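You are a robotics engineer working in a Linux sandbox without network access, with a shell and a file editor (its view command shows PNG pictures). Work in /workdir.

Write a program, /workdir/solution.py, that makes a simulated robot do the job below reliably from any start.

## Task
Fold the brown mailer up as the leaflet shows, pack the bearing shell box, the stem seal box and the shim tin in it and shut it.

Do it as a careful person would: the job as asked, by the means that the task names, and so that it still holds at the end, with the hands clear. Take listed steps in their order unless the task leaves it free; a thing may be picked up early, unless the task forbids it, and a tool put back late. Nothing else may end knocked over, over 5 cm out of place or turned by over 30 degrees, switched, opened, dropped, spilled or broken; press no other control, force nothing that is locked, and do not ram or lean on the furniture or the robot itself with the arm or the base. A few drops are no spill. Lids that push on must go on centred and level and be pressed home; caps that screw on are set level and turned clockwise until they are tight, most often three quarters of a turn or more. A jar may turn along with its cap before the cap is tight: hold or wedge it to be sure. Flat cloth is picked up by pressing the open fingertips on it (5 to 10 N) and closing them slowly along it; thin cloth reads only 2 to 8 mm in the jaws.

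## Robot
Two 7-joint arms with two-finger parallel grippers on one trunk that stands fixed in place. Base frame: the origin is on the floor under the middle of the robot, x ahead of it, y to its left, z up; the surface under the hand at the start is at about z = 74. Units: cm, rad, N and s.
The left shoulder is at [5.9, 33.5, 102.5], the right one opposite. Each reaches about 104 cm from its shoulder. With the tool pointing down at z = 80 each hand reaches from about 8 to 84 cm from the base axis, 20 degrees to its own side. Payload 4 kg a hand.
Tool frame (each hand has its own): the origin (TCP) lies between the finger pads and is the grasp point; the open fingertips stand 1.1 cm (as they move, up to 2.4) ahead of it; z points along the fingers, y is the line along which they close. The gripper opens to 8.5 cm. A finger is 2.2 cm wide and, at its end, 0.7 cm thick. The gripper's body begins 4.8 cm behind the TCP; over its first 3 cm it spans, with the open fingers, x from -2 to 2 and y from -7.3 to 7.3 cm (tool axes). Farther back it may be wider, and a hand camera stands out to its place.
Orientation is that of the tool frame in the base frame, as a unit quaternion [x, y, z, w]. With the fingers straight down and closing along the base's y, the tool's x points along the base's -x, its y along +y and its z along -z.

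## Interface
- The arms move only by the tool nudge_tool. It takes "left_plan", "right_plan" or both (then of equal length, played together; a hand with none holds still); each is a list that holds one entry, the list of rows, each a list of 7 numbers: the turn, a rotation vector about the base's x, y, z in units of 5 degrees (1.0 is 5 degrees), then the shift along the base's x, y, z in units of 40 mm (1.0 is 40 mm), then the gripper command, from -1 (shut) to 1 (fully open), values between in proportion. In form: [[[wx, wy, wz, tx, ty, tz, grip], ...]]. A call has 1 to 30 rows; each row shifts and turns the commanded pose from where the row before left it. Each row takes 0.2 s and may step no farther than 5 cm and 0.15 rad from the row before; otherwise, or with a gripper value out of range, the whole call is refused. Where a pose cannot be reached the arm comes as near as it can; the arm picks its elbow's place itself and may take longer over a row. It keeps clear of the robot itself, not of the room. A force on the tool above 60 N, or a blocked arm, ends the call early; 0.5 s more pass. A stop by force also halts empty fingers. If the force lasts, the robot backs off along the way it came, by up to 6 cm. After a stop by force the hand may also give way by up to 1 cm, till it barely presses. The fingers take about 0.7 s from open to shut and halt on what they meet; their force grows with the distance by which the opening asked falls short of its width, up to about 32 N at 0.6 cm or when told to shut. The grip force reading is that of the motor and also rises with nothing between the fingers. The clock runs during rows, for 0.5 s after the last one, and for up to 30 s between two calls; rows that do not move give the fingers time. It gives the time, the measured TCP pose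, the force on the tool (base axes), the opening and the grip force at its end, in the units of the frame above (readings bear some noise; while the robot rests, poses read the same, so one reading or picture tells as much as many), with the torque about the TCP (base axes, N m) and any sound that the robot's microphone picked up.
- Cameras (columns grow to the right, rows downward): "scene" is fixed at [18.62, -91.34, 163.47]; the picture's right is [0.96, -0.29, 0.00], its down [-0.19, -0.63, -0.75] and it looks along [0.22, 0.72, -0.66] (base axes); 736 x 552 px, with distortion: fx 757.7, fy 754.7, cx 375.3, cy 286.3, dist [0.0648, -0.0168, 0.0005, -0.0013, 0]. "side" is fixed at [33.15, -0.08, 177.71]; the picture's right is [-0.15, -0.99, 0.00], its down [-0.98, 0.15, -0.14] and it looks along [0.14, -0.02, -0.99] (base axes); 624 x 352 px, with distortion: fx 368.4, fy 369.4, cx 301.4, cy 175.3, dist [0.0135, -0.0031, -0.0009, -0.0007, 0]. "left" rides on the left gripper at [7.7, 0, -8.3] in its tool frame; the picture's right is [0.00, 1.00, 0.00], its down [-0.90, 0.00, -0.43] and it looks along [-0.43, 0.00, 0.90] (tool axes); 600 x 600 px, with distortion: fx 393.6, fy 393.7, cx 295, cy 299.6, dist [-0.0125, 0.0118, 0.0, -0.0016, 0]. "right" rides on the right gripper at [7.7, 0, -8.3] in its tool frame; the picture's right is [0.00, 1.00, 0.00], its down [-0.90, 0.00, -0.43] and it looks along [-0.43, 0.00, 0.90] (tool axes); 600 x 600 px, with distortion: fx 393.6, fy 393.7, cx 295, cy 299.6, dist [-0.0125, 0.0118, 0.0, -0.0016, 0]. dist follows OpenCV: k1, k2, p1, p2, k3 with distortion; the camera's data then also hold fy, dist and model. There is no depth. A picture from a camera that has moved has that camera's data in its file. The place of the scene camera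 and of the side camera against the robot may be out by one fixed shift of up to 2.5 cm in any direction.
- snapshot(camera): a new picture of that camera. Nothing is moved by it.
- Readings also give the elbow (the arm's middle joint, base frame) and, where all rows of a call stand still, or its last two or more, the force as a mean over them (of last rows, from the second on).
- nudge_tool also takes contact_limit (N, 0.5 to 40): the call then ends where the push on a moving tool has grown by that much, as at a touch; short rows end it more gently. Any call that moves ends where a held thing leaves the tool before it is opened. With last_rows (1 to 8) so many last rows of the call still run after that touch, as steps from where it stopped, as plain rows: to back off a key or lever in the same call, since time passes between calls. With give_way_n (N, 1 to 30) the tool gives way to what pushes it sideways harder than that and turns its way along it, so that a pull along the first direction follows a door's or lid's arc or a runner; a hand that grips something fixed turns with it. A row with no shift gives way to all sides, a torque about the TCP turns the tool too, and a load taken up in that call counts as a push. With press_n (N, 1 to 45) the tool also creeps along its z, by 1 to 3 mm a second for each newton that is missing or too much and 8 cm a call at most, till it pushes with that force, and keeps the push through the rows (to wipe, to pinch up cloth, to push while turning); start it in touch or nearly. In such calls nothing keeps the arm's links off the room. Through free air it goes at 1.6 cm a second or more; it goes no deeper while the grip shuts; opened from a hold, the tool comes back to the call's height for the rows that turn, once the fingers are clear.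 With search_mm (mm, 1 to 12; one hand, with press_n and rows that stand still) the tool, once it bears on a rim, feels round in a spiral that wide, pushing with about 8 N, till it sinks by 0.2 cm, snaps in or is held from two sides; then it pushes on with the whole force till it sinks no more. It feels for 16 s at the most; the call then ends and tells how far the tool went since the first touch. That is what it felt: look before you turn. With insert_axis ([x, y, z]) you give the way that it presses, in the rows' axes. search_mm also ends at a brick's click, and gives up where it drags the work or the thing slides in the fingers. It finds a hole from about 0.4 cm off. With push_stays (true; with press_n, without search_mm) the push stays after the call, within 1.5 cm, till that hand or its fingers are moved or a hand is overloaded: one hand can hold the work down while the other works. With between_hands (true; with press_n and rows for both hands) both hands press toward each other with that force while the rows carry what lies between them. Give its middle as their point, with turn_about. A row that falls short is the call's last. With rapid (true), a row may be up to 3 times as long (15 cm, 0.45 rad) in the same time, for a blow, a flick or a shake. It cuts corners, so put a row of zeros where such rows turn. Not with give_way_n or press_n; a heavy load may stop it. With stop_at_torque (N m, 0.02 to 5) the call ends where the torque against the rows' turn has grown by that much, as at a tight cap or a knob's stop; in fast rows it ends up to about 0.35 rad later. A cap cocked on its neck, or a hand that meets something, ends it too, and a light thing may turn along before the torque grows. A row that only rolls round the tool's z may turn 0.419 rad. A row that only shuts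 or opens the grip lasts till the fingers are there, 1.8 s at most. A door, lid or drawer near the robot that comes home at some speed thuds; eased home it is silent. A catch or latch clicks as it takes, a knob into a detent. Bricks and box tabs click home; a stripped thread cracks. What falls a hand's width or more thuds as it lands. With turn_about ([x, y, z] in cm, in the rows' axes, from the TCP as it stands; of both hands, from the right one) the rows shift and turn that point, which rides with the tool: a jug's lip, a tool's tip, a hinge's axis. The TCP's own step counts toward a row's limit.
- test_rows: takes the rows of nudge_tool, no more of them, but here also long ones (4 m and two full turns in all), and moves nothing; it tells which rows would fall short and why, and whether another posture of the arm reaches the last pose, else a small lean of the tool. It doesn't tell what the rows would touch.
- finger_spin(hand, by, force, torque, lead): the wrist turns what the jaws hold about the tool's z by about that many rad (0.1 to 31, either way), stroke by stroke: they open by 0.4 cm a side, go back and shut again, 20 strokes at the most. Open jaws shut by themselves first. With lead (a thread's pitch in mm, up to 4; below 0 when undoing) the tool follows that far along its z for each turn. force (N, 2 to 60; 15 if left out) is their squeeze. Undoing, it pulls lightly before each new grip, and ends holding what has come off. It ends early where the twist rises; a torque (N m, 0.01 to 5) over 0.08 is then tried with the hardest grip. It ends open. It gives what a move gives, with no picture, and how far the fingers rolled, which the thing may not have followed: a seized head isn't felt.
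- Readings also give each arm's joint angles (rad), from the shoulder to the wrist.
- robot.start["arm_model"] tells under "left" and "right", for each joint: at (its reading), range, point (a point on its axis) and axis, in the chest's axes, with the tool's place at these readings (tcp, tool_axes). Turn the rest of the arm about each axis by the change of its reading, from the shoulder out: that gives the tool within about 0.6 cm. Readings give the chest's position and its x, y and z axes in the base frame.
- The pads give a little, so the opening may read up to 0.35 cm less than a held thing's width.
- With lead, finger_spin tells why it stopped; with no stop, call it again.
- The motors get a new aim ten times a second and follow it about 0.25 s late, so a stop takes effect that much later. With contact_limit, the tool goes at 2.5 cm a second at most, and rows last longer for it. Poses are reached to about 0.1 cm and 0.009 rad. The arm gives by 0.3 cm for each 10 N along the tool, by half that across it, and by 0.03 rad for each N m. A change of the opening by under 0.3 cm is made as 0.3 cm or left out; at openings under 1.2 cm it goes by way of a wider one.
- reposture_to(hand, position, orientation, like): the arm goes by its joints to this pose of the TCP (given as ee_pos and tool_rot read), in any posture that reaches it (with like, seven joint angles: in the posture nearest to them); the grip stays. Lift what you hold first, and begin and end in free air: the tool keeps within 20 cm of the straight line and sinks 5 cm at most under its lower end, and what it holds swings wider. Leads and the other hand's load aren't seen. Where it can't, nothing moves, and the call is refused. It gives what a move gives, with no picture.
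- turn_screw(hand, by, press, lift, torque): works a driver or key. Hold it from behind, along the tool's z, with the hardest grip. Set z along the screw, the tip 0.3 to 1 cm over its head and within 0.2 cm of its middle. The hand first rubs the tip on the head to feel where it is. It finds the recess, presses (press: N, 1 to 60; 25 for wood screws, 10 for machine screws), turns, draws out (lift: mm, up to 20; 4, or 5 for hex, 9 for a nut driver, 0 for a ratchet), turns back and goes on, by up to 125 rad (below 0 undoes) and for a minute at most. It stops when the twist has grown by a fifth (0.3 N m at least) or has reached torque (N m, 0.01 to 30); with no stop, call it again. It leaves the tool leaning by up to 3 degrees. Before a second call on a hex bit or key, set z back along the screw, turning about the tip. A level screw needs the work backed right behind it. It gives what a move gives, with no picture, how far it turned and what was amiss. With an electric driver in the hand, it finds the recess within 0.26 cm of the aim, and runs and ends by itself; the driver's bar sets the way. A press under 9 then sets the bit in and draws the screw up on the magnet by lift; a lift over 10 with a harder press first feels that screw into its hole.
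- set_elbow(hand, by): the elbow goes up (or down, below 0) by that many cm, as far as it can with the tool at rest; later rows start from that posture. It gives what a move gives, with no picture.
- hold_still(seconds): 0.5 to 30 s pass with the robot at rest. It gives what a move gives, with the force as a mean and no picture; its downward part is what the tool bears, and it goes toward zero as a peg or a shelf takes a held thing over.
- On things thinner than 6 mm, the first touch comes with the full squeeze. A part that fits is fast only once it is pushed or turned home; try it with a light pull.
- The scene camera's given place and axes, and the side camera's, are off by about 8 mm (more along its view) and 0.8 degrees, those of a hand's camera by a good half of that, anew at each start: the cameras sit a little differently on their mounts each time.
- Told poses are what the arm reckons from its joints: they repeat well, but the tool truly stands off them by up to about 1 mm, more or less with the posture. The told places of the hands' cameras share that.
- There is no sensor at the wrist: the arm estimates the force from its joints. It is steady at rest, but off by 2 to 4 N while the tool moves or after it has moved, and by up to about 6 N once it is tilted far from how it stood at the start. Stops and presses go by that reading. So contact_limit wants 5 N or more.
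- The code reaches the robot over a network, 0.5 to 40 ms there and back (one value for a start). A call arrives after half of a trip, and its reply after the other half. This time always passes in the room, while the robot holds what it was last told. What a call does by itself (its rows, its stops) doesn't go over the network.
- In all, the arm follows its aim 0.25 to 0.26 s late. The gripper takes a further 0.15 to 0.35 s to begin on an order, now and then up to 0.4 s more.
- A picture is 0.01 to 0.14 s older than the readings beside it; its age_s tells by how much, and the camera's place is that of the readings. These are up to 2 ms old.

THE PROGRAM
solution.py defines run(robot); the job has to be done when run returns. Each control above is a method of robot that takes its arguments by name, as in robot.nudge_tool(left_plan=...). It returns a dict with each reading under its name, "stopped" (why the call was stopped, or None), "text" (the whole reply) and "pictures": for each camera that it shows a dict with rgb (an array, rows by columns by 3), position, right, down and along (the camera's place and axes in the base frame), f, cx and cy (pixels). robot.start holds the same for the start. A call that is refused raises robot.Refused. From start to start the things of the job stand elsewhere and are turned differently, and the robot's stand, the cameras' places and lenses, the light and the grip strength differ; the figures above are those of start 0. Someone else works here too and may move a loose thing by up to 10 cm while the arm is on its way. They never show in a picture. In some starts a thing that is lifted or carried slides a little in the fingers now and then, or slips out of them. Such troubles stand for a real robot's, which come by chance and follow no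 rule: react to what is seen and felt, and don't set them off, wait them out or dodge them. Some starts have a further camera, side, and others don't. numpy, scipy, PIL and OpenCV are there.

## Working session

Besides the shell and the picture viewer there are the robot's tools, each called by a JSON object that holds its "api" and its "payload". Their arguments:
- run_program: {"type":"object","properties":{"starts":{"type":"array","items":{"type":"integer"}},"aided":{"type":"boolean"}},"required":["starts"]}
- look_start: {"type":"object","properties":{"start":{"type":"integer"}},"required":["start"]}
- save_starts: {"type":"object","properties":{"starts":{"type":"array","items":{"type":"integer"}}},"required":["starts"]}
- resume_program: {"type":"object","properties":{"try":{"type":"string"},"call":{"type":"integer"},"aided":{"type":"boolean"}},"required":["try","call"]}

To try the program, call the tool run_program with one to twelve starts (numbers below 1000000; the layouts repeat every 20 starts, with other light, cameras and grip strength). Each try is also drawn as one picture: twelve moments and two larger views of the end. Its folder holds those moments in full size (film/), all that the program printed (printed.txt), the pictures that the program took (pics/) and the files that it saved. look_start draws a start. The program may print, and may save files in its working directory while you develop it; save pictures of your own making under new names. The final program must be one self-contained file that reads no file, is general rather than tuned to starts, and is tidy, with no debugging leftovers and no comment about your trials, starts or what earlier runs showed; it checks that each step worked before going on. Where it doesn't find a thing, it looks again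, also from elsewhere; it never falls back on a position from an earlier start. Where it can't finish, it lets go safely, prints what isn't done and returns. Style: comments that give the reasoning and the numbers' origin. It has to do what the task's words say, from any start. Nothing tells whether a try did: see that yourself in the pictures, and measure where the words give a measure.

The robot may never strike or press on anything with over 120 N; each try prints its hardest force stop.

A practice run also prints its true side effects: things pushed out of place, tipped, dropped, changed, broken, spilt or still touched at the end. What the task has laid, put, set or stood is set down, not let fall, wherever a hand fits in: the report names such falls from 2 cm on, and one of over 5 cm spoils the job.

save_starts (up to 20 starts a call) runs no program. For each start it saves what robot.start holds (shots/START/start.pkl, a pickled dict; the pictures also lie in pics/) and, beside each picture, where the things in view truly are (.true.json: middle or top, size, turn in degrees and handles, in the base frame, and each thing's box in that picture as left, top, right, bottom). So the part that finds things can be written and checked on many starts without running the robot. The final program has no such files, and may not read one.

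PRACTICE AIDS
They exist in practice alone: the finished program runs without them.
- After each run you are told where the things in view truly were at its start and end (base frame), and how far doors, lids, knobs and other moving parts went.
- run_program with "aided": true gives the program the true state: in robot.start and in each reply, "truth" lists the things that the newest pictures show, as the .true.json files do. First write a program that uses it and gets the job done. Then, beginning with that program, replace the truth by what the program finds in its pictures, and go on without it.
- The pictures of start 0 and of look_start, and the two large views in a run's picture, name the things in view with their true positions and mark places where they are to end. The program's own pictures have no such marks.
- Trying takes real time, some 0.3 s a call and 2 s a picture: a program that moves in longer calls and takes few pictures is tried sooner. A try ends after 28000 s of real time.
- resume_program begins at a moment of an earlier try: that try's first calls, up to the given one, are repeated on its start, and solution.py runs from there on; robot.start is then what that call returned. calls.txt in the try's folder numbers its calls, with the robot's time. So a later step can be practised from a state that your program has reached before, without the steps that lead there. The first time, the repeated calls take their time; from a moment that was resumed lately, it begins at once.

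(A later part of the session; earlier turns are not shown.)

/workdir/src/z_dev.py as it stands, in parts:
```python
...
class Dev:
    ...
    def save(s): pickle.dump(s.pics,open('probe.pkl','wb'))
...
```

```bash
cd /workdir; sed -n 330,640p src/c_job.py
```

```text
            arms.go(holder, arms.aim[holder].backed(8))
            self.look()
        self.press_floor(holder, hold, 24)
        arms.go(hand, pushing(0, -.8).backed(14), pushing(0, -.8).backed(3.5))
        if arms.go(hand, pushing(0, -.8), step=.5, contact_limit=8):
            raise Failed('the fingers did not get past the edge of the front wall')
        arms.go(hand, pushing(0, .3), step=.3)
        arms.go(hand, *[pushing(a, .3) for a in (5, 10, 15, 20, 30, 40, 50, 60, *range(70, 146, 15))], pushing(148), step=.8)
        arms.wait(5)
        D.show('held', self.box)
        arms.go(hand, *[pushing(a) for a in (130, 110, 90, 75)], step=1.5)
        arms.move({h: [arms.aim[h].backed(14)] for h in NAME})
        self.clear(holder)
        self.look(front=81)

    def back_wall(self):
        arms, hand = self.arms, self.back_hand
        holder = -hand
        hold = self.take_front(holder, 3, 0, to=self.station)
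        box = self.box

        def holding(tilt):
            return box(hold.turned(vec(0, 25, 0), X, -tilt), holder)

        def turning(tilt, angle):
            return box(on_back_ear(tilt, angle), hand)

        arms.go(holder, *[holding(t) for t in (5, 10, 15, 20)], step=1, swing=2.5)
        start = turning(20, 0).opened(5)
        arms.go(hand, start.backed(9).shifted(8 * Z), start.backed(7), start)
        if not arms.take(hand, CARD):
            raise Failed('the fingers missed the back ear')
        path = np.linspace((20, 0), (0, 50), 11)[1:]
        arms.move({hand: [turning(*p) for p in path], holder: [holding(p[0]) for p in path]}, step=1, swing=3)
        self.let_go(holder)
        arms.go(hand, *[turning(0, a) for a in (*range(60, 121, 10), 128, 136, 143, 150, 155)], step=1, swing=4)
        arms.wait(5)
        D.show('held', box)
        back = [turning(0, 120).turned(box.point((HALF_X, 0, CARD / 2)), box.rot @ Y, a) for a in (15, 30, 33)]
        arms.go(hand, *[turning(0, a) for a in (145, 135, 120)], *back, step=1, swing=4)
        arms.grip(hand, 3)
        arms.go(hand, arms.aim[hand].backed(7), arms.aim[hand].backed(10).shifted(8 * Z))
        self.look(back=86)

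    def square_up(self):
        hand = LEFT if self.box.origin[1] < 0 else RIGHT
        self.take_front(hand, 4, 8, to=self.goal)
        self.let_go(hand)
        self.look(front=81)

    def ears(self, hand):
        arms = self.arms
        self.take_front(-hand, 5, 15, 86, self.goal)
        box = self.box
        for end in (1, -1):
            up, inward = vec(end * cos(85), 0, sin(85)), vec(-end * sin(85), 0, cos(85))
            hinge = vec(end * HALF_X, 10, CARD / 2) + 3.2 * up

            def pushing(angle):
                part = np.clip(angle / 90, 0, 1)
                axes = attitude(0, -15 * part, 55 - 15 * part) if end > 0 else attitude(0, 0, 15)
                along, outward = cos(angle) * Y + sin(angle) * inward, sin(angle) * Y - cos(angle) * inward
                return box(touching(hinge + 4 * along, outward, axes), hand)

            start = pushing(-40).shifted(box.rot @ (2.5 * X)) if end > 0 else pushing(-25)
            arms.go(hand, start.backed(8).shifted(6 * Z), start.backed(6), start)
            arms.go(hand, *[pushing(a) for a in (*range(-15, 151, 15), 156)], step=1.2)
            arms.wait(4.5)
            D.show('deep', box)
            arms.go(hand, *[pushing(a) for a in (135, 120, 100, 80, 65)], pushing(65).backed(9), step=1.5)
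            if end > 0:
                arms.go(hand, box(pose(-2, 24, 14, 0, 0, 25), hand))
        self.clear(hand)
        self.let_go(-hand)
        self.look(front=81, back=78, **{side('front ear', hand): 84, side('back ear', hand): 84})
        self.arms.move({h: [self.rest(h).shifted(12 * X)] for h in NAME})
        self.sight.follow(tuple(NAME), {})
        self.clear()

    def raise_side(self, hand):
        arms, holder = self.arms, -hand
        hold = self.take_front(holder, 5, 15, 89, self.goal)
        box = self.box

        def holding(tilt):
            return box(hold.turned(vec(0, HALF_Y + CARD / 2, 0), X, -tilt), holder)

        arms.go(holder, holding(9.5), holding(19), step=1, swing=2.5)
        path = [box(on_side_wall(5, *p), hand) for p in ((22, 14, 62), (45, 24, 46), (65, 32, 35), (85, 40, 30))]
        under = path[0]
        arms.go(hand, under.shifted(box.rot @ vec(0, 12 * hand, 8)), under.shifted(box.rot @ vec(0, 9 * hand, 0)), under)
        arms.go(holder, holding(9.5), holding(0), step=1, swing=2.5)
        arms.go(hand, *path[1:], step=1.2)
        arms.wait(2)
        arms.go(hand, path[2], path[1], path[1].backed(8), self.rest(hand), step=2)
        self.let_go(holder)
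        self.look(front=82, **{side('outer', hand): 45, side('top', hand): 7})

    def right_back_wall(self, hand):
        arms, box, axes = self.arms, self.box, attitude(0, 15, 50)

        def pushing(angle):
            return box(touching(vec(HALF_X, 7.5, CARD / 2) + 5.3 * way(angle), way(angle - 90), axes), hand)

        arms.go(hand, pushing(55).backed(22), pushing(55))
        arms.go(hand, pushing(70), pushing(80), pushing(93), step=.6)
        arms.wait(7)
        arms.go(hand, pushing(65), pushing(65).backed(22), step=2)

    def roll_side(self, hand):
        arms, holder = self.arms, -hand
        self.take_front(holder, 5, 15, 88, self.goal)
        box = self.box
        if not self.latched:
            self.right_back_wall(hand)
        D.show('hold', box)

        def pushing(wall, roll, lean=0, *more):
            return box(on_side_wall(25 - lean / 2, wall, roll, lean, *more), hand)

        arms.go(hand, pushing(35, 15, 40).backed(8), pushing(35, 15, 40))
        arms.go(hand, pushing(50, 24, 35), pushing(65, 32, 28), pushing(80, 42, 10), pushing(85, 58), step=1)
        arms.go(hand, *[pushing(85, 58, 0, y) for y in np.linspace(9.3, 12.6, 7)])
        arms.go(hand, pushing(86, 76, 0, 12.5), pushing(86, 94, 0, 12.4), pushing(86, 112, 0, 12.1), step=.4)
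        arms.heard = ''
        arms.go(hand, *[pushing(87, r, 0, y) for r, y in np.linspace((116, 11.9), (132, 11.1), 6)],
                *[pushing(89, r, 0, y, d) for r, y, d in np.linspace((135, 11.05, 4.2), (158, 10.7, 6), 8)])
        D.show('158', box)
        self.latch(hand)
        arms.grip(hand, 3)
        arms.go(hand, arms.aim[hand].backed(9), self.rest(hand))
        self.let_go(holder)
        self.look(front=89, back=88, **{side(part, hand): 90 for part in ('outer', 'top', 'inner', 'front ear', 'back ear')})

    def latch(self, hand):
        arms, box = self.arms, self.box

        def clamping(z, gap=SHUT, y=10.05):
            return box(pose(1.5, y, z, 0, -25, 0, gap), hand)

        arms.go(hand, *[clamping(2, gap, y) for gap, y in np.linspace((2.4, 9.2), (0, 10.05), 5)], *[clamping(2)] * 4)
        D.show('%.2f' % arms.gap(hand), box)
        def bear_down(gap, z, newtons):
            while z > -.3 and arms.read(hand, 'ft_force')[2] < newtons:
                z -= .2
                arms.go(hand, clamping(z, gap))
            return z

        for _ in range(6):
            arms.grip(hand, 1.4)
            arms.go(hand, clamping(1.2, 1.4), step=.2)
            low = bear_down(1.4, 1.2, 22)
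            D.show('palm %.2f %.1f %s' % (arms.gap(hand), low, box.local(arms.measured(hand).tip)), box)
            if 'click' in arms.heard:
                self.latched.add(hand)
                break
            light = (low + 1.2) / 2
            arms.go(hand, clamping(light, 1.4), *[clamping(light)] * 5)
            low = bear_down(SHUT, light, 26)
            D.show('shut %.2f %.1f %s' % (arms.gap(hand), low, box.local(arms.measured(hand).tip)), box)
        arms.grip(hand, 1.4)
        arms.go(hand, clamping(2, 1.4), clamping(2, 2.4))

    def flap(self, hand, deep=115):
        arms, box = self.arms, self.box
        crease = vec(HALF_X + .2, 0, 19.02)
        grasp = Pose(crease + (0, 6, 3), attitude(270, 0, 90))

        def folded(angle):
            return box(grasp.turned(crease, Y, -angle), hand)

        start = folded(0).opened(5)
        arms.go(hand, box(pose(0, 26, 26, 180, 0, 45), hand), start.backed(12), start)
        if not arms.take(hand, CARD):
            raise Failed('the fingers missed the tuck flap')
        arms.go(hand, *[folded(a) for a in np.linspace(0, deep, 13)[1:]], swing=5)
        arms.wait(4)
        arms.go(hand, *[folded(a) for a in np.linspace(deep, .6 * deep, 6)[1:]], swing=5)
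        arms.grip(hand, 3)
        arms.go(hand, arms.aim[hand].backed(12).opened(SHUT))

    def wing(self, hand, deep=159):
        arms, box = self.arms, self.box
        axes = attitude(90, 0, 65)

        def pushing(angle, stop=None):
            along, outward = vec(-sin(angle), cos(angle), 0), vec(cos(angle), sin(angle), 0)
            return box(astride(vec(HALF_X, 9.2, 12.5) + 4 * along, outward, axes, X, stop), hand)

        arms.go(hand, pushing(-20).backed(10), pushing(-20))
        arms.go(hand, *[pushing(a) for a in (0, 15, 30, 45, 60, 75, 88)], step=1)
        arms.go(hand, *[pushing(88, x) for x in np.linspace(2.5, 7, 6)])
        arms.go(hand, *[pushing(a, x) for a, x in np.linspace((92, 7), (deep, 6.4), 12)], step=.4)
        D.show('deep', box)
        arms.wait(4)
        arms.go(hand, *[pushing(a, x) for a, x in np.linspace((deep, 6.4), (80, 7), 6)], pushing(80, 7).backed(10).opened(SHUT))
        self.clear(hand)

    def lid_flaps(self, hand):
        self.take_front(-hand, 3, 5, 89, self.goal)
        if hand == LEFT:
            self.flap(hand)
        self.wing(hand)
        self.let_go(-hand)
        self.look(flap=65, **{side('wing', hand): 90})

    def shut_lid(self):
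        arms, box = self.arms, self.box
        hand = LEFT if box.origin[1] > 0 else RIGHT
        holder = -hand
        hinge = vec(HALF_X, 0, CARD / 2 + WALL)

        def between(near, far):
            span = far - near
            gap = np.linalg.norm(span)
            p = pose(*(near + far) / 2, 90, -np.degrees(np.arctan2(span[2], span[0])), gap=gap)
            return box(p.backed(-shortening(gap)), hand)

        def on_flap(lid, flap, down):
            return hinge + 11.95 * way(90 + lid) + down * way(90 + lid + flap) + CARD / 2 * way(lid + flap)

        def on_lid(lid):
            return hinge + np.interp(lid, (10, 55), (10.9, 7.65)) * way(90 + lid) + CARD / 2 * way(lid)

        stop = box(touching(vec(HALF_X + .1, 3, 5), X, attitude(0, 12, 63)), holder)
        arms.go(holder, stop.backed(20).shifted(box.rot @ vec(1, 0, 3)), stop.shifted(box.rot @ X), stop)
        near, far = on_flap(10, 84, 4.2), on_lid(10)
        wide = between(near, far + 2.5 * X)
        arms.go(hand, *[wide.shifted(box.rot @ vec(2.8, y * hand, z)) for y, z in ((20, 7), (0, 7), (0, 3))])
        arms.go(hand, wide.shifted(box.rot @ vec(2.5, 0, 1)), wide, step=.7)
        arms.go(hand, *[between(near, p) for p in np.linspace(far + 2.5 * X, far, 6)])
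        D.show('caught', box)
        for part in (((22, 86, 4.2), (35, 88, 4.2)), ((45, 93, 4.2), (51, 104, 4.2)), ((57, 113, 4.2), (64, 110, 3.8)),
                     ((70, 106, 3.1), (75, 102, 2.2))):
            arms.go(hand, *[between(on_flap(*p), on_lid(p[0])) for p in part], step=.5)
            D.show('%d g%.2f/%.2f' % (part[-1][0], arms.gap(hand), arms.aim[hand].gap), box)
            if arms.gap(hand) > arms.aim[hand].gap + .3:
                arms.wait(1)
            if arms.gap(hand) > arms.aim[hand].gap + .6:
                raise Failed('wedged')
        arms.go(hand, *[between(on_lid(75) - g * way(15), on_lid(75)) for g in np.linspace(4.5, 8, 6)])
        arms.go(hand, *[between(on_lid(lid) - 8 * way(15), on_lid(lid)) for lid in (80, 86, 90, 92)], step=.5)
        arms.wait(6)
        D.show('held', box)
        arms.move({h: [arms.aim[h].backed(14)] for h in NAME})
        self.look(lid=89, flap=90)

    # ---------------------------------------------------------------- the whole job

    def back_off(self):
        """Lets go of everything, the hand that holds the mailer last, and clears the hands."""
        arms = self.arms
        holder, level = self.holder or (RIGHT, None)
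        for hand in (-holder, holder):
            arms.aim[hand] = arms.measured(hand, arms.aim[hand].gap)
            width = arms.holding.pop(hand, 0)
            if width > 1:
                now = arms.aim[hand]
                arms.go(hand, now.shifted((TABLE + .3 - now.tip[2]) * Z), step=.5, contact_limit=8)
            if hand == holder and level and width:
                arms.go(hand, level, step=1, swing=3)
            if arms.gap(hand) > .15:
                arms.grip(hand, min(arms.gap(hand) + (1 if width > 1 else 2.5), OPEN))
            if np.linalg.norm(arms.aim[hand].tip - self.rest(hand).tip) > 2:
                away = self.above(hand, arms.aim[hand].backed(10))
                arms.go(hand, away, self.above(hand, away.shifted(max(TABLE + 20 - away.tip[2], 0) * Z)), step=2)
        self.holder = None
        self.look()

    def attempt(self, what, step, done=lambda: True, tries=3):
        """Does a step, again if it broke off or the pictures afterwards do not show it done."""
        D.mark(what)
        for _ in range(tries):
            try:
                step()
                if done():
                    return
                print('%s: not done yet' % what)
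            except Failed as why:
                print('%s: %s' % (what, why))
                self.back_off()
        raise Failed(what)

    def folded(self, least, *creases):
        return lambda: all(self.angles[crease] > least for crease in creases)

    def do(self):
        self.survey()
        self.plan()
        for item in self.items:
            self.attempt('making room', lambda: self.make_room(item))
        self.attempt('the front wall', self.front_wall, self.folded(65, 'front'))
        self.attempt('the back wall', self.back_wall, self.folded(65, 'back'))
        self.attempt('squaring the mailer up', self.square_up)
        for hand in NAME:
            self.attempt(side('ears', hand), lambda: self.ears(hand),
                         self.folded(55, side('front ear', hand), side('back ear', hand)))
        for hand in NAME:
            self.attempt('raising the ' + side('wall', hand), lambda: self.raise_side(hand), self.folded(25, side('outer', hand)))
        for hand in NAME:
            self.attempt('rolling the ' + side('wall', hand), lambda: self.roll_side(hand), lambda: hand in self.latched, tries=1)
        self.flat_route = self.route = []
        for item in self.items:
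            self.attempt('packing the ' + item.name, lambda: self.pack(item), tries=5)
        for hand in NAME:
            self.attempt(side('wing', hand), lambda: self.lid_flaps(hand), self.folded(75, side('wing', hand)))
        self.attempt('shutting the lid', self.shut_lid, self.folded(80, 'lid'), tries=1)
```

```bash
cd /workdir; ls -d runs/071_* runs/065_* runs/064_* runs/074*; python3 -c "
import pickle,numpy as np
P=pickle.load(open('runs/071_start61/probe.pkl','rb'))
print(list(P))
k=list(P)[10]; print({a:(b if a not in('rgb','truth') else '...') for a,b in P[k].items()})
for n,t in P[k]['truth'].items(): print(n,t)
"; cat dev/sh2.py
```

```text
runs/064_start41
runs/064_start43
runs/064_start52
runs/064_start55
runs/064_start56
runs/065_start41
runs/065_start43
runs/065_start46
runs/065_start50
runs/065_start58
runs/071_start61
runs/071_start67
runs/071_start69
runs/071_start70
runs/071_start73
runs/071_start78
runs/074_start69
['000_survey_l', '000_survey_r', '002_survey_l', '002_survey_r', '004_survey_l', '004_survey_r', '006_survey_l', '006_survey_r', '008_stem seal box', '009_stem seal box', '010_back_off_l', '010_back_off_r', '012_stem seal box', '013_stem seal box', '014_stem seal box', '015_bearing shell box', '016_bearing shell box', '017_bearing shell box', '018_press_floor_l', '019_front_wall_l', '019_front_wall_r', '021_press_floor_l', '022_front_wall_l', '022_front_wall_r', '024_take_front_l', '025_back_wall_l', '025_back_wall_r', '027_take_front_r', '028_square_up_l', '028_square_up_r', '030_take_front_l', '031_ears_l', '031_ears_r', '033_ears_l', '033_ears_r', '035_take_front_r', '036_ears_l', '036_ears_r', '038_ears_l', '038_ears_r', '040_take_front_l', '041_raise_side_l', '041_raise_side_r', '043_take_front_r', '044_raise_side_l', '044_raise_side_r',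 '046_take_front_l', '047_roll_side_l', '047_roll_side_r', '049_take_front_r', '050_roll_side_l', '050_roll_side_r', '052_shim tin', '053_shim tin', '054_shim tin', '055_shim tin', '056_pack_l', '057_shim tin', '058_pack_l', '058_pack_r', '060_stem seal box', '061_stem seal box', '062_pack_r', '063_stem seal box', '064_pack_l', '064_pack_r', '066_bearing shell box', '067_bearing shell box', '068_pack_l', '069_bearing shell box', '070_pack_l', '070_pack_r', '072_take_front_l', '073_lid_flaps_l', '073_lid_flaps_r', '075_take_front_r', '076_lid_flaps_l', '076_lid_flaps_r', '078_shut_lid_l', '078_shut_lid_r']
{'position': array([ 40.45,  16.67, 110.98]), 'right': array([ 0.0033,  0.927 , -0.3751]), 'down': array([0.9014, 0.1597, 0.4026]), 'along': array([ 0.4331, -0.3394, -0.8351]), 'f': 393.6, 'cx': 295.0, 'cy': 299.6, 'fy': 393.7, 'dist': array([-0.0125,  0.0118,  0.    , -0.0016,  0.    ]), 'model': 'radial', 'age_s': 0.024, 'rgb': '...', 'truth': '...', 'gap': 0.0, 'expected': {'front': 0.0, 'left outer': 0.0, 'right outer': 0.0, 'right front ear': -0.0, 'left front ear': -0.0, 'left inner': 0.0, 'right top': 0.0, 'right inner': 0.0, 'left top': 0.0, 'right back ear': 0.0, 'left back ear': 0.0, 'back': np.float64(0.0), 'right wing': 0.0, 'left wing': 0.0}, 'before': (np.float64(55.2), np.float64(-7.3), np.float64(2.9312026130558877)), 'hands': {1: (array([ 48.17327816,  12.66106008, 101.08396988]), array([[-9.99980009e-01,  3.10265345e-03,  5.50960883e-03],
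       [ 8.23642539e-04,  9.27829322e-01, -3.73004116e-01],
       [-6.26927913e-03, -3.72992121e-01, -9.27813329e-01]]), 0.0), -1: (array([ 48.2056493 , -27.31668496, 101.01570145]), array([[-0.999996  ,  0.00158072,  0.00234411],
       [ 0.00234411,  0.92709483,  0.37481952],
       [-0.00158072,  0.37482352, -0.92709483]]), 0.0)}}
brown mailer {'name': 'brown mailer', 'centre': [55.2, -7.3, 74.1], 'size': [20.6, 12.3, 0.3], 'yaw': -87.0, 'tilt': 0, 'foot_top_z': [74.0, 74.3]}
bearing shell box {'name': 'bearing shell box', 'centre': [67.4, -33.8, 74.8], 'size': [8.5, 4.6, 1.7], 'yaw': -107.0, 'tilt': 0, 'foot_top_z': [74.0, 75.7]}
brown mailer inside {'name': 'brown mailer inside', 'top': [55.6, -7.3, 74.3], 'size': [16.2, 9.6], 'yaw': -87.0}
stem seal box {'name': 'stem seal box', 'centre': [82.8, 18.4, 74.8], 'size': [7.0, 5.0, 1.7], 'yaw': -106.0, 'tilt': 0, 'foot_top_z': [74.0, 75.7]}
shim tin {'name': 'shim tin', 'centre': [55.0, -38.8, 74.8], 'size': [5.3, 5.3, 1.6], 'yaw': -100.0, 'tilt': 0, 'foot_top_z': [74.0, 75.6]}
brown mailer left inner wall {'name': 'brown mailer left inner wall', 'centre': [54.1, 14.0, 74.1], 'handles': [[54.0, 16.6, 74.1]], 'moves': 'turns', 'axis': [1.0, 0.05, 0.0], 'pivot': [54.3, 10.6, 74.1], 'now': 0.0, 'shut_open': [90.0, 0.0]}
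brown mailer left wall top {'name': 'brown mailer left wall top', 'centre': [54.3, 10.3, 74.1], 'moves': 'turns', 'axis': [1.0, 0.05, 0.0], 'pivot': [54.3, 9.9, 74.1], 'now': 0.0, 'shut_open': [90.0, 0.0]}
brown mailer right front ear {'name': 'brown mailer right front ear', 'centre': [46.4, -20.5, 74.1], 'handles': [[46.9, -22.7, 74.1]], 'moves': 'turns', 'axis': [-1.0, -0.05, 0.0], 'pivot': [46.0, -17.8, 74.1], 'now': -0.0, 'shut_open': [90.0, 0.0]}
brown mailer right inner wall {'name': 'brown mailer right inner wall', 'centre': [56.3, -28.6, 74.1], 'handles': [[56.4, -31.2, 74.1]], 'moves': 'turns', 'axis': [-1.0, -0.05, 0.0], 'pivot': [56.1, -25.2, 74.1], 'now': 0.0, 'shut_open': [90.0, 0.0]}
brown mailer right wall top {'name': 'brown mailer right wall top', 'centre': [56.1, -24.9, 74.1], 'moves': 'turns', 'axis': [-1.0, -0.05, 0.0], 'pivot': [56.1, -24.5, 74.1], 'now': 0.0, 'shut_open': [90.0, 0.0]}
brown mailer left front ear {'name': 'brown mailer left front ear', 'centre': [45.1, 4.9, 74.1], 'handles': [[45.4, 7.2, 74.1]], 'moves': 'turns', 'axis': [1.0, 0.05, 0.0], 'pivot': [45.0, 2.2, 74.1], 'now': -0.0, 'shut_open': [90.0, 0.0]}
brown mailer left outer wall {'name': 'brown mailer left outer wall', 'centre': [54.5, 6.5, 74.1], 'moves': 'turns', 'axis': [1.0, 0.05, 0.0], 'pivot': [54.7, 3.0, 74.1], 'now': 0.0, 'shut_open': [90.0, 0.0]}
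brown mailer right outer wall {'name': 'brown mailer right outer wall', 'centre': [55.9, -21.1, 74.1], 'moves': 'turns', 'axis': [-1.0, -0.05, 0.0], 'pivot': [55.7, -17.6, 74.1], 'now': 0.0, 'shut_open': [90.0, 0.0]}
brown mailer left back ear {'name': 'brown mailer left back ear', 'centre': [64.0, 5.9, 74.1], 'handles': [[63.5, 8.1, 74.1]], 'moves': 'turns', 'axis': [1.0, 0.05, 0.0], 'pivot': [64.3, 3.2, 74.1], 'now': 0.0, 'shut_open': [90.0, 0.0]}
brown mailer right back ear {'name': 'brown mailer right back ear', 'centre': [65.3, -19.6, 74.1], 'handles': [[65.0, -21.8, 74.1]], 'moves': 'turns', 'axis': [-1.0, -0.05, 0.0], 'pivot': [65.4, -16.8, 74.1], 'now': 0.0, 'shut_open': [90.0, 0.0]}
brown mailer front wall {'name': 'brown mailer front wall', 'centre': [45.6, -7.8, 74.1], 'moves': 'turns', 'axis': [-0.05, 1.0, 0.0], 'pivot': [49.0, -7.6, 74.1], 'now': 0.0, 'shut_open': [90.0, 0.0]}
import sys,pickle
from PIL import Image,ImageDraw
run=sys.argv[1]
d=pickle.load(open('/workdir/runs/'+run+'/probe.pkl','rb'))
names=[k for a in sys.argv[2:] for k in d if k.startswith(a)] or list(d)
n=len(names);c=min(n,4);S=480 if n>3 else 600
W=Image.new('RGB',(S*c,S*((n+c-1)//c)))
for i,k in enumerate(names):
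    im=Image.fromarray(d[k]['rgb'])
    if im.size==(600,600): im=im.rotate(180)
    im.thumbnail((S,S)); ImageDraw.Draw(im).text((5,5),k,fill=(255,255,0))
    W.paste(im,((i%c)*S,(i//c)*S))
W.save('/workdir/dev/a.png')
```

```bash
cd /workdir; python3 dev/sh2.py 071_start61 000 002 004 006
```

```text
(no output)
```

View /workdir/dev/a.png

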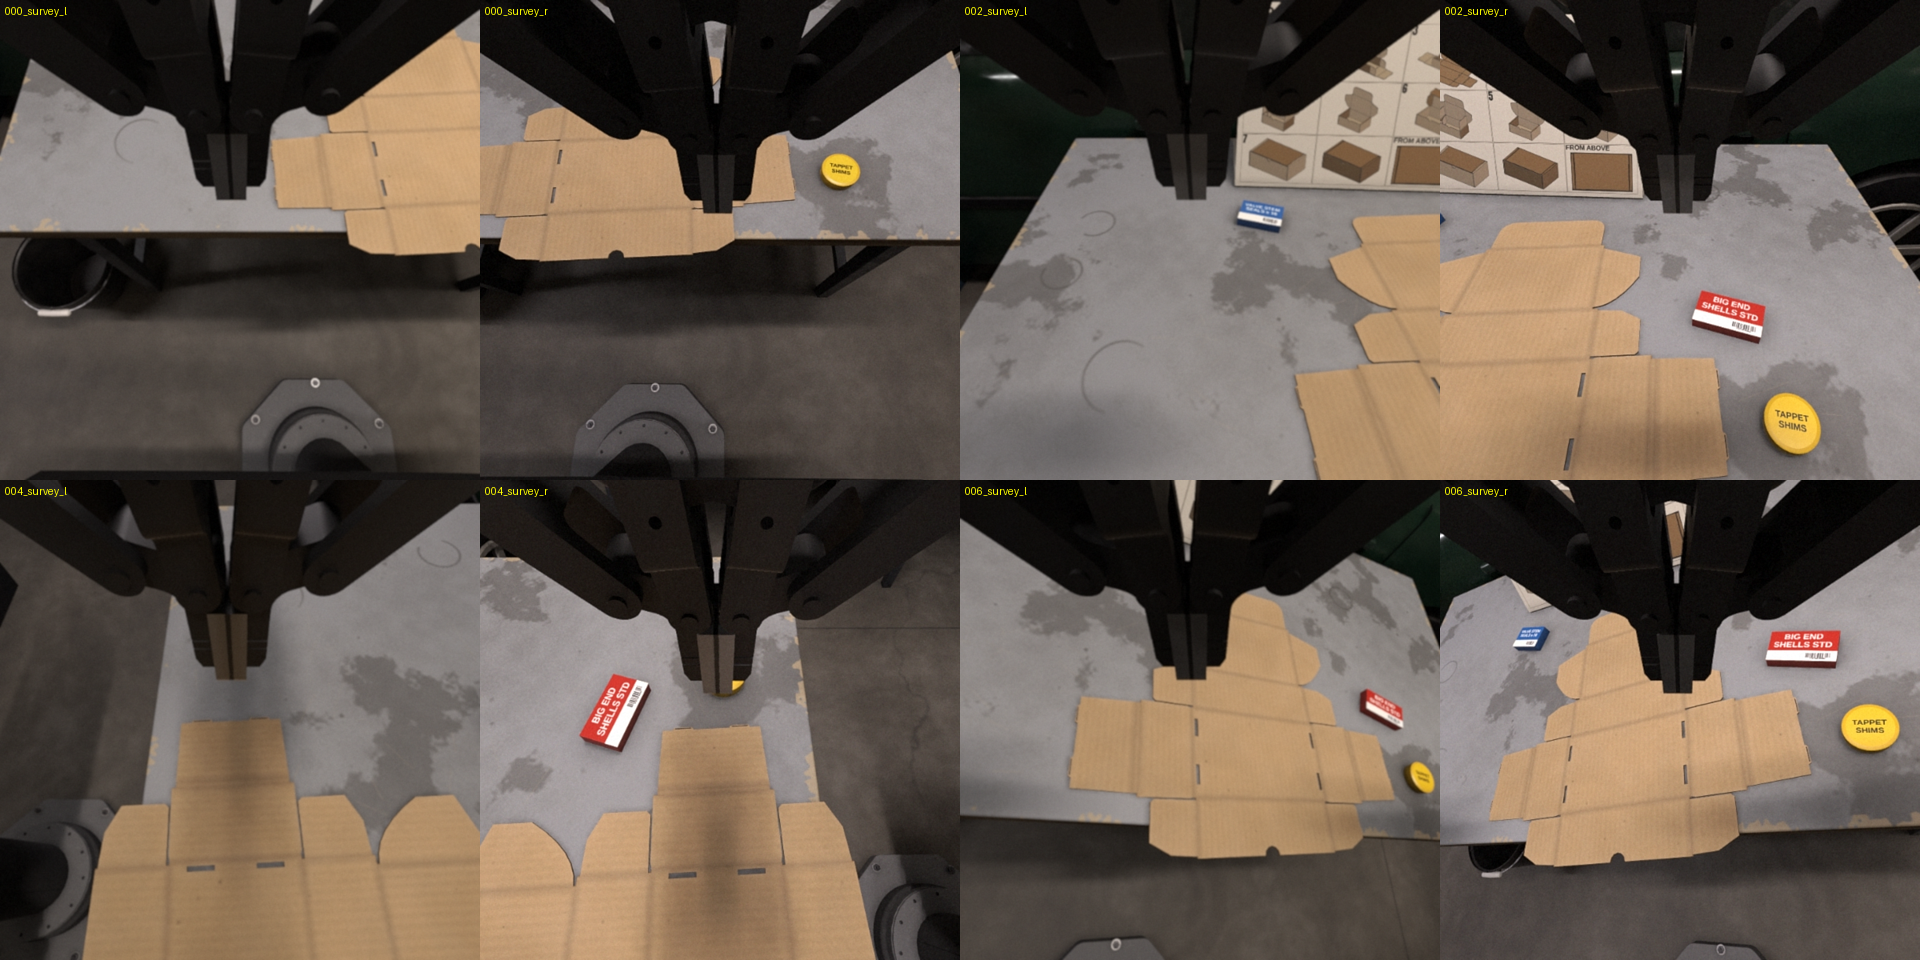

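```bash
cd /workdir; python3 dev/sh2.py 071_start67 ; python3 - <<'E'
import pickle
from PIL import Image,ImageDraw
d=pickle.load(open('/workdir/runs/071_start67/probe.pkl','rb'))
names=[k for k in d if k[-2:] in('_l','_r') and 'survey' not in k]
print(len(names))
c=8;S=250
W=Image.new('RGB',(S*c,S*((len(names)+c-1)//c)))
for i,k in enumerate(names):
    im=Image.fromarray(d[k]['rgb']).rotate(180); im.thumbnail((S,S)); ImageDraw.Draw(im).text((5,5),k,fill=(255,255,0)); W.paste(im,((i%c)*S,(i//c)*S))
W.save('/workdir/dev/a.png')
E
```

```text
51
```

View /workdir/dev/a.png

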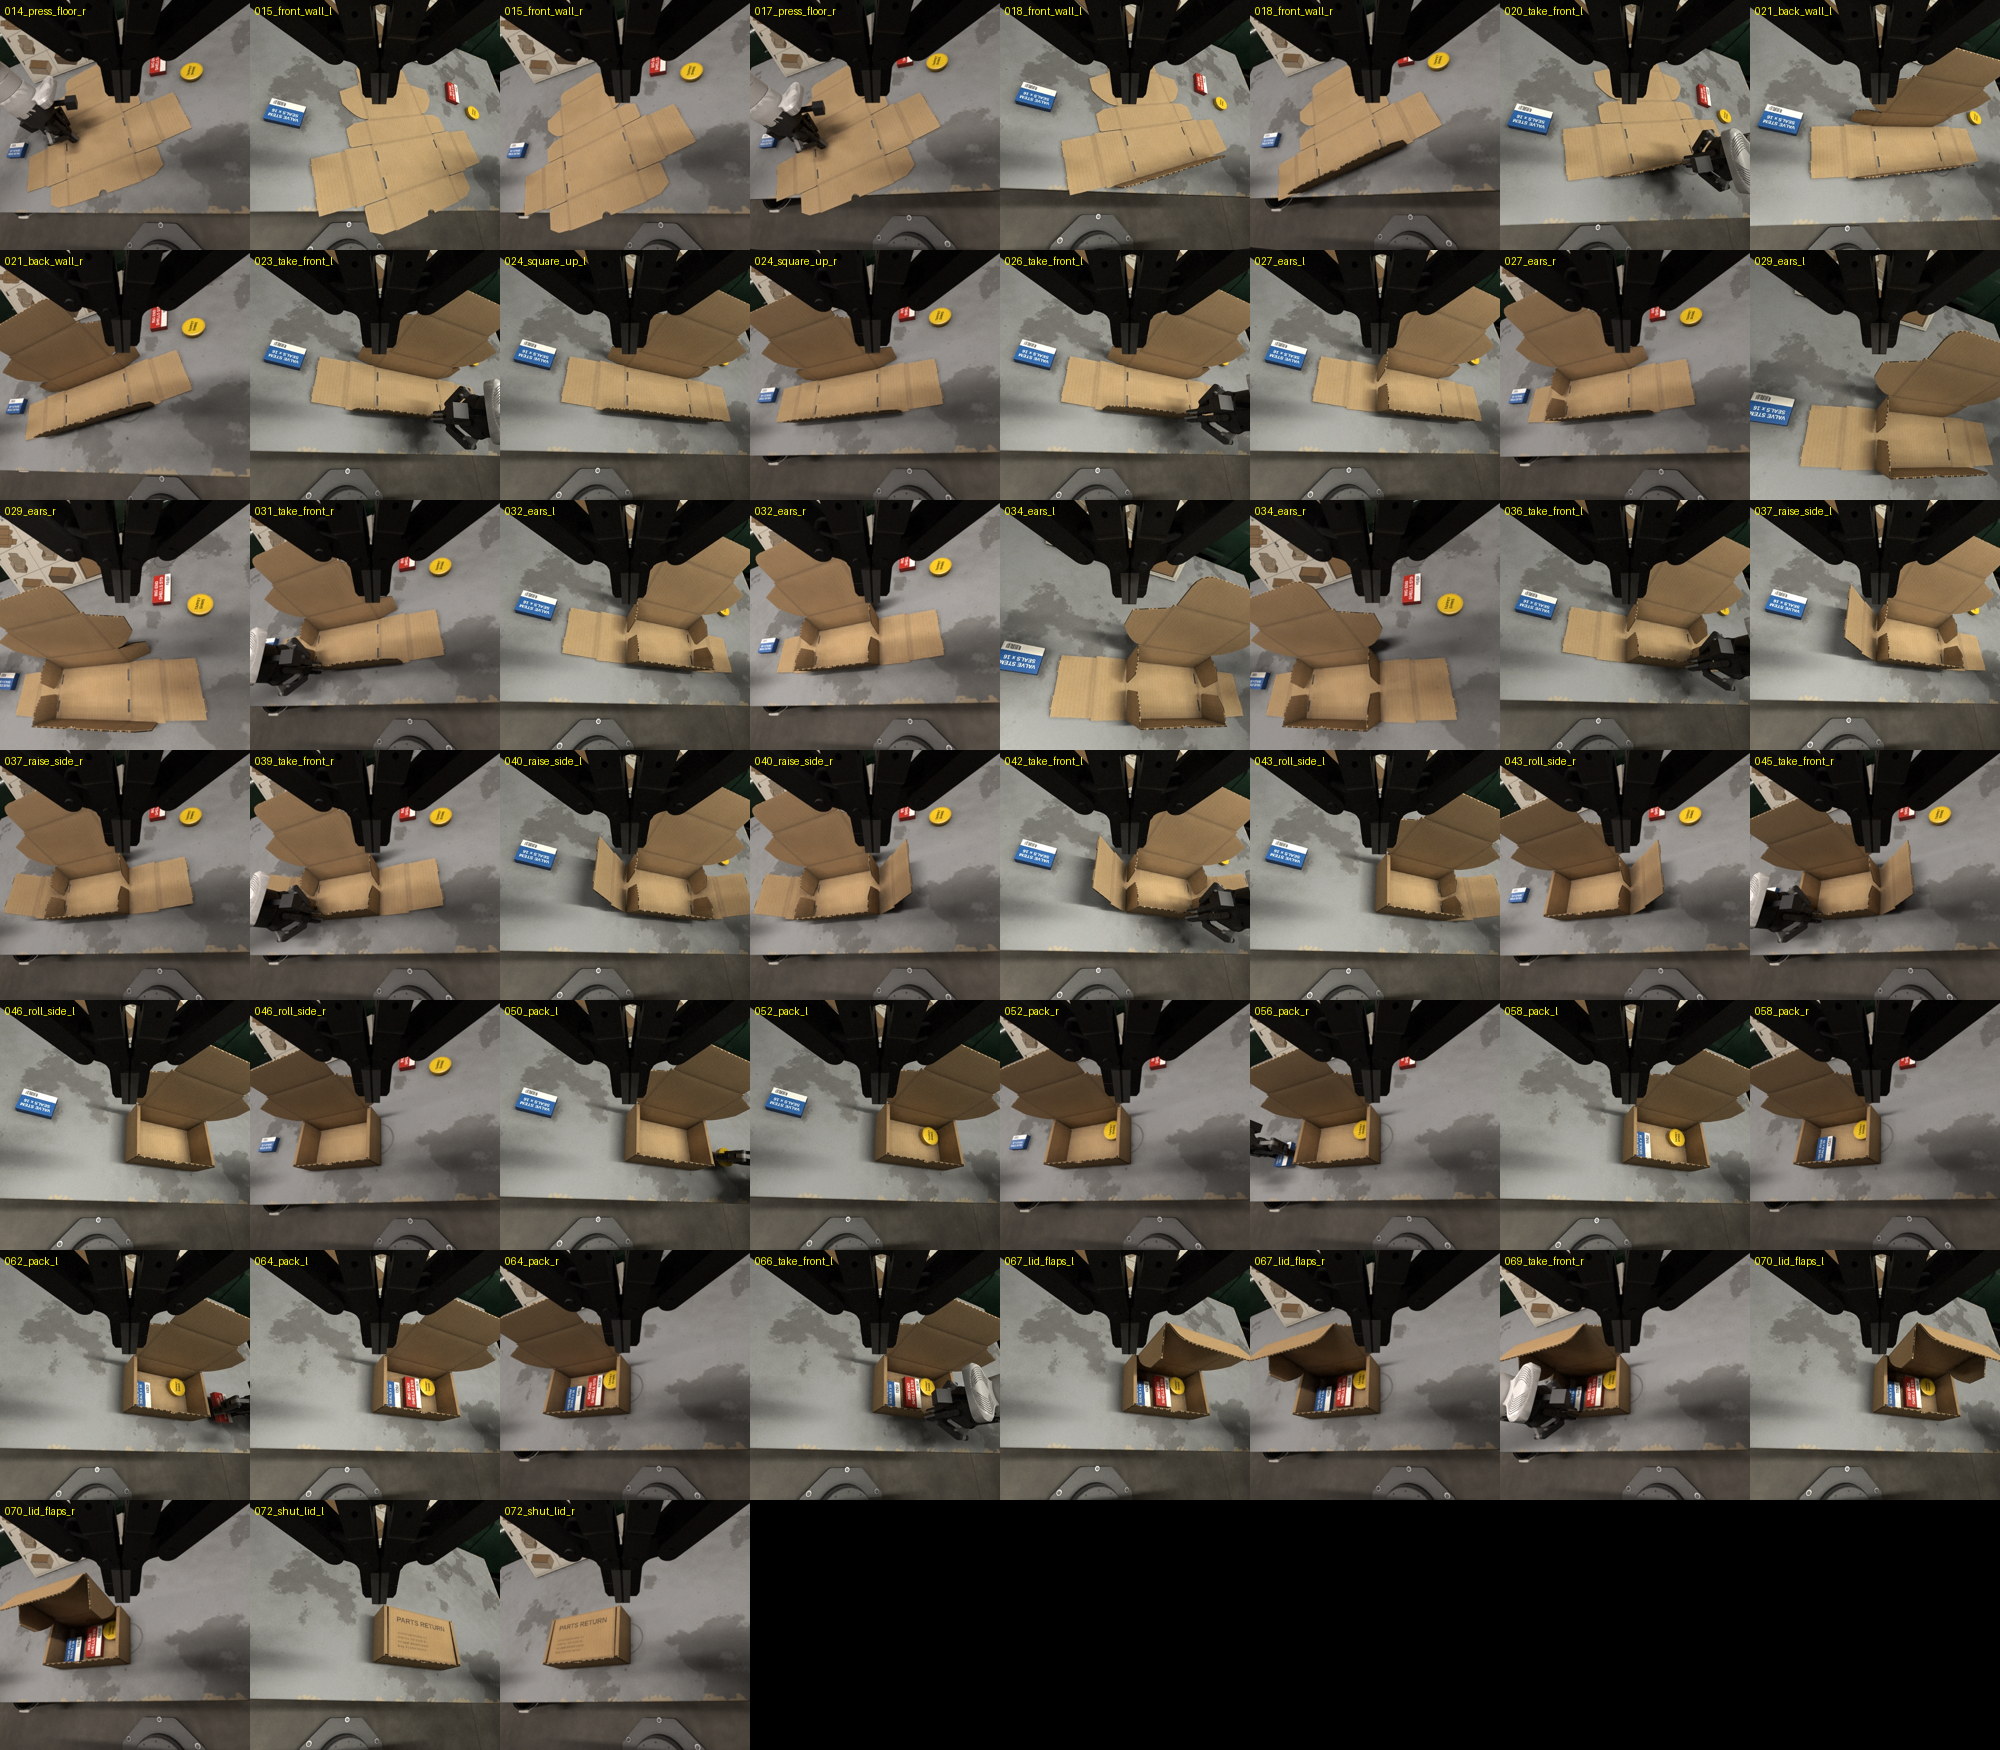

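```bash
cd /workdir; cp src/b_sight.py dev/b_sight_stub.py; cat > /tmp/col.py <<'E'
import pickle,numpy as np,cv2,glob
from PIL import Image
rows=[]
for run in sorted(glob.glob('runs/071_*')):
    d=pickle.load(open(run+'/probe.pkl','rb'))
    row=[]
    for h in 'lr':
        ks=[k for k in d if 'survey' in k and k.endswith(h)][:2]
        px=np.vstack([cv2.GaussianBlur(d[k]['rgb'].astype('f4'),(0,0),1.5)[:340:4,::4].reshape(-1,3) for k in ks])
        L=np.log(px+4)
        ok=(px[:,1]>np.percentile(px[:,1],45))&(abs(L[:,0]-L[:,2])<.33)
        white=np.median(px[ok],0); print(run,h,white,ok.mean())
        for tag in ('back_wall','lid_flaps'):
            k=[k for k in d if tag in k and k.endswith(h)][-1]
            I=(cv2.GaussianBlur(d[k]['rgb'].astype('f4'),(0,0),.8)+4)/(white+4)
            c=np.log(I[...,0]/I[...,2])
            im=cv2.applyColorMap(np.clip(c/.8*255,0,255).astype('u1'),cv2.COLORMAP_JET)[...,::-1].copy()
            im[I.max(2)<.22]=0
            row.append(im[:480][::-1,::-1])
    rows.append(np.hstack(row))
W=np.vstack(rows); Image.fromarray(W).resize((W.shape[1]*2//3,W.shape[0]*2//3)).save('dev/a.png')
E
python3 /tmp/col.py
```

```text
runs/071_start61 l [139.65598 134.09102 131.81998] 0.4201960784313725
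runs/071_start61 r [154.9497  147.65283 146.99298] 0.27576470588235297
runs/071_start67 l [146.20798 145.70045 138.19017] 0.34490196078431373
runs/071_start67 r [124.40112  120.205666 115.4482  ] 0.35211764705882354
runs/071_start69 l [122.158485 116.824524 108.44469 ] 0.32454901960784316
runs/071_start69 r [163.96959 151.99301 135.91296] 0.3415686274509804
runs/071_start70 l [175.46358 169.19528 161.23138] 0.4836078431372549
runs/071_start70 r [152.16211 147.47794 141.7673 ] 0.2963137254901961
runs/071_start73 l [136.3884  134.1648  134.01468] 0.31176470588235294
runs/071_start73 r [135.54308 133.27788 133.79741] 0.3975294117647059
runs/071_start78 l [134.51099 128.8802  123.50983] 0.40890196078431373
runs/071_start78 r [119.14283 112.89056 107.61947] 0.2747058823529412
```

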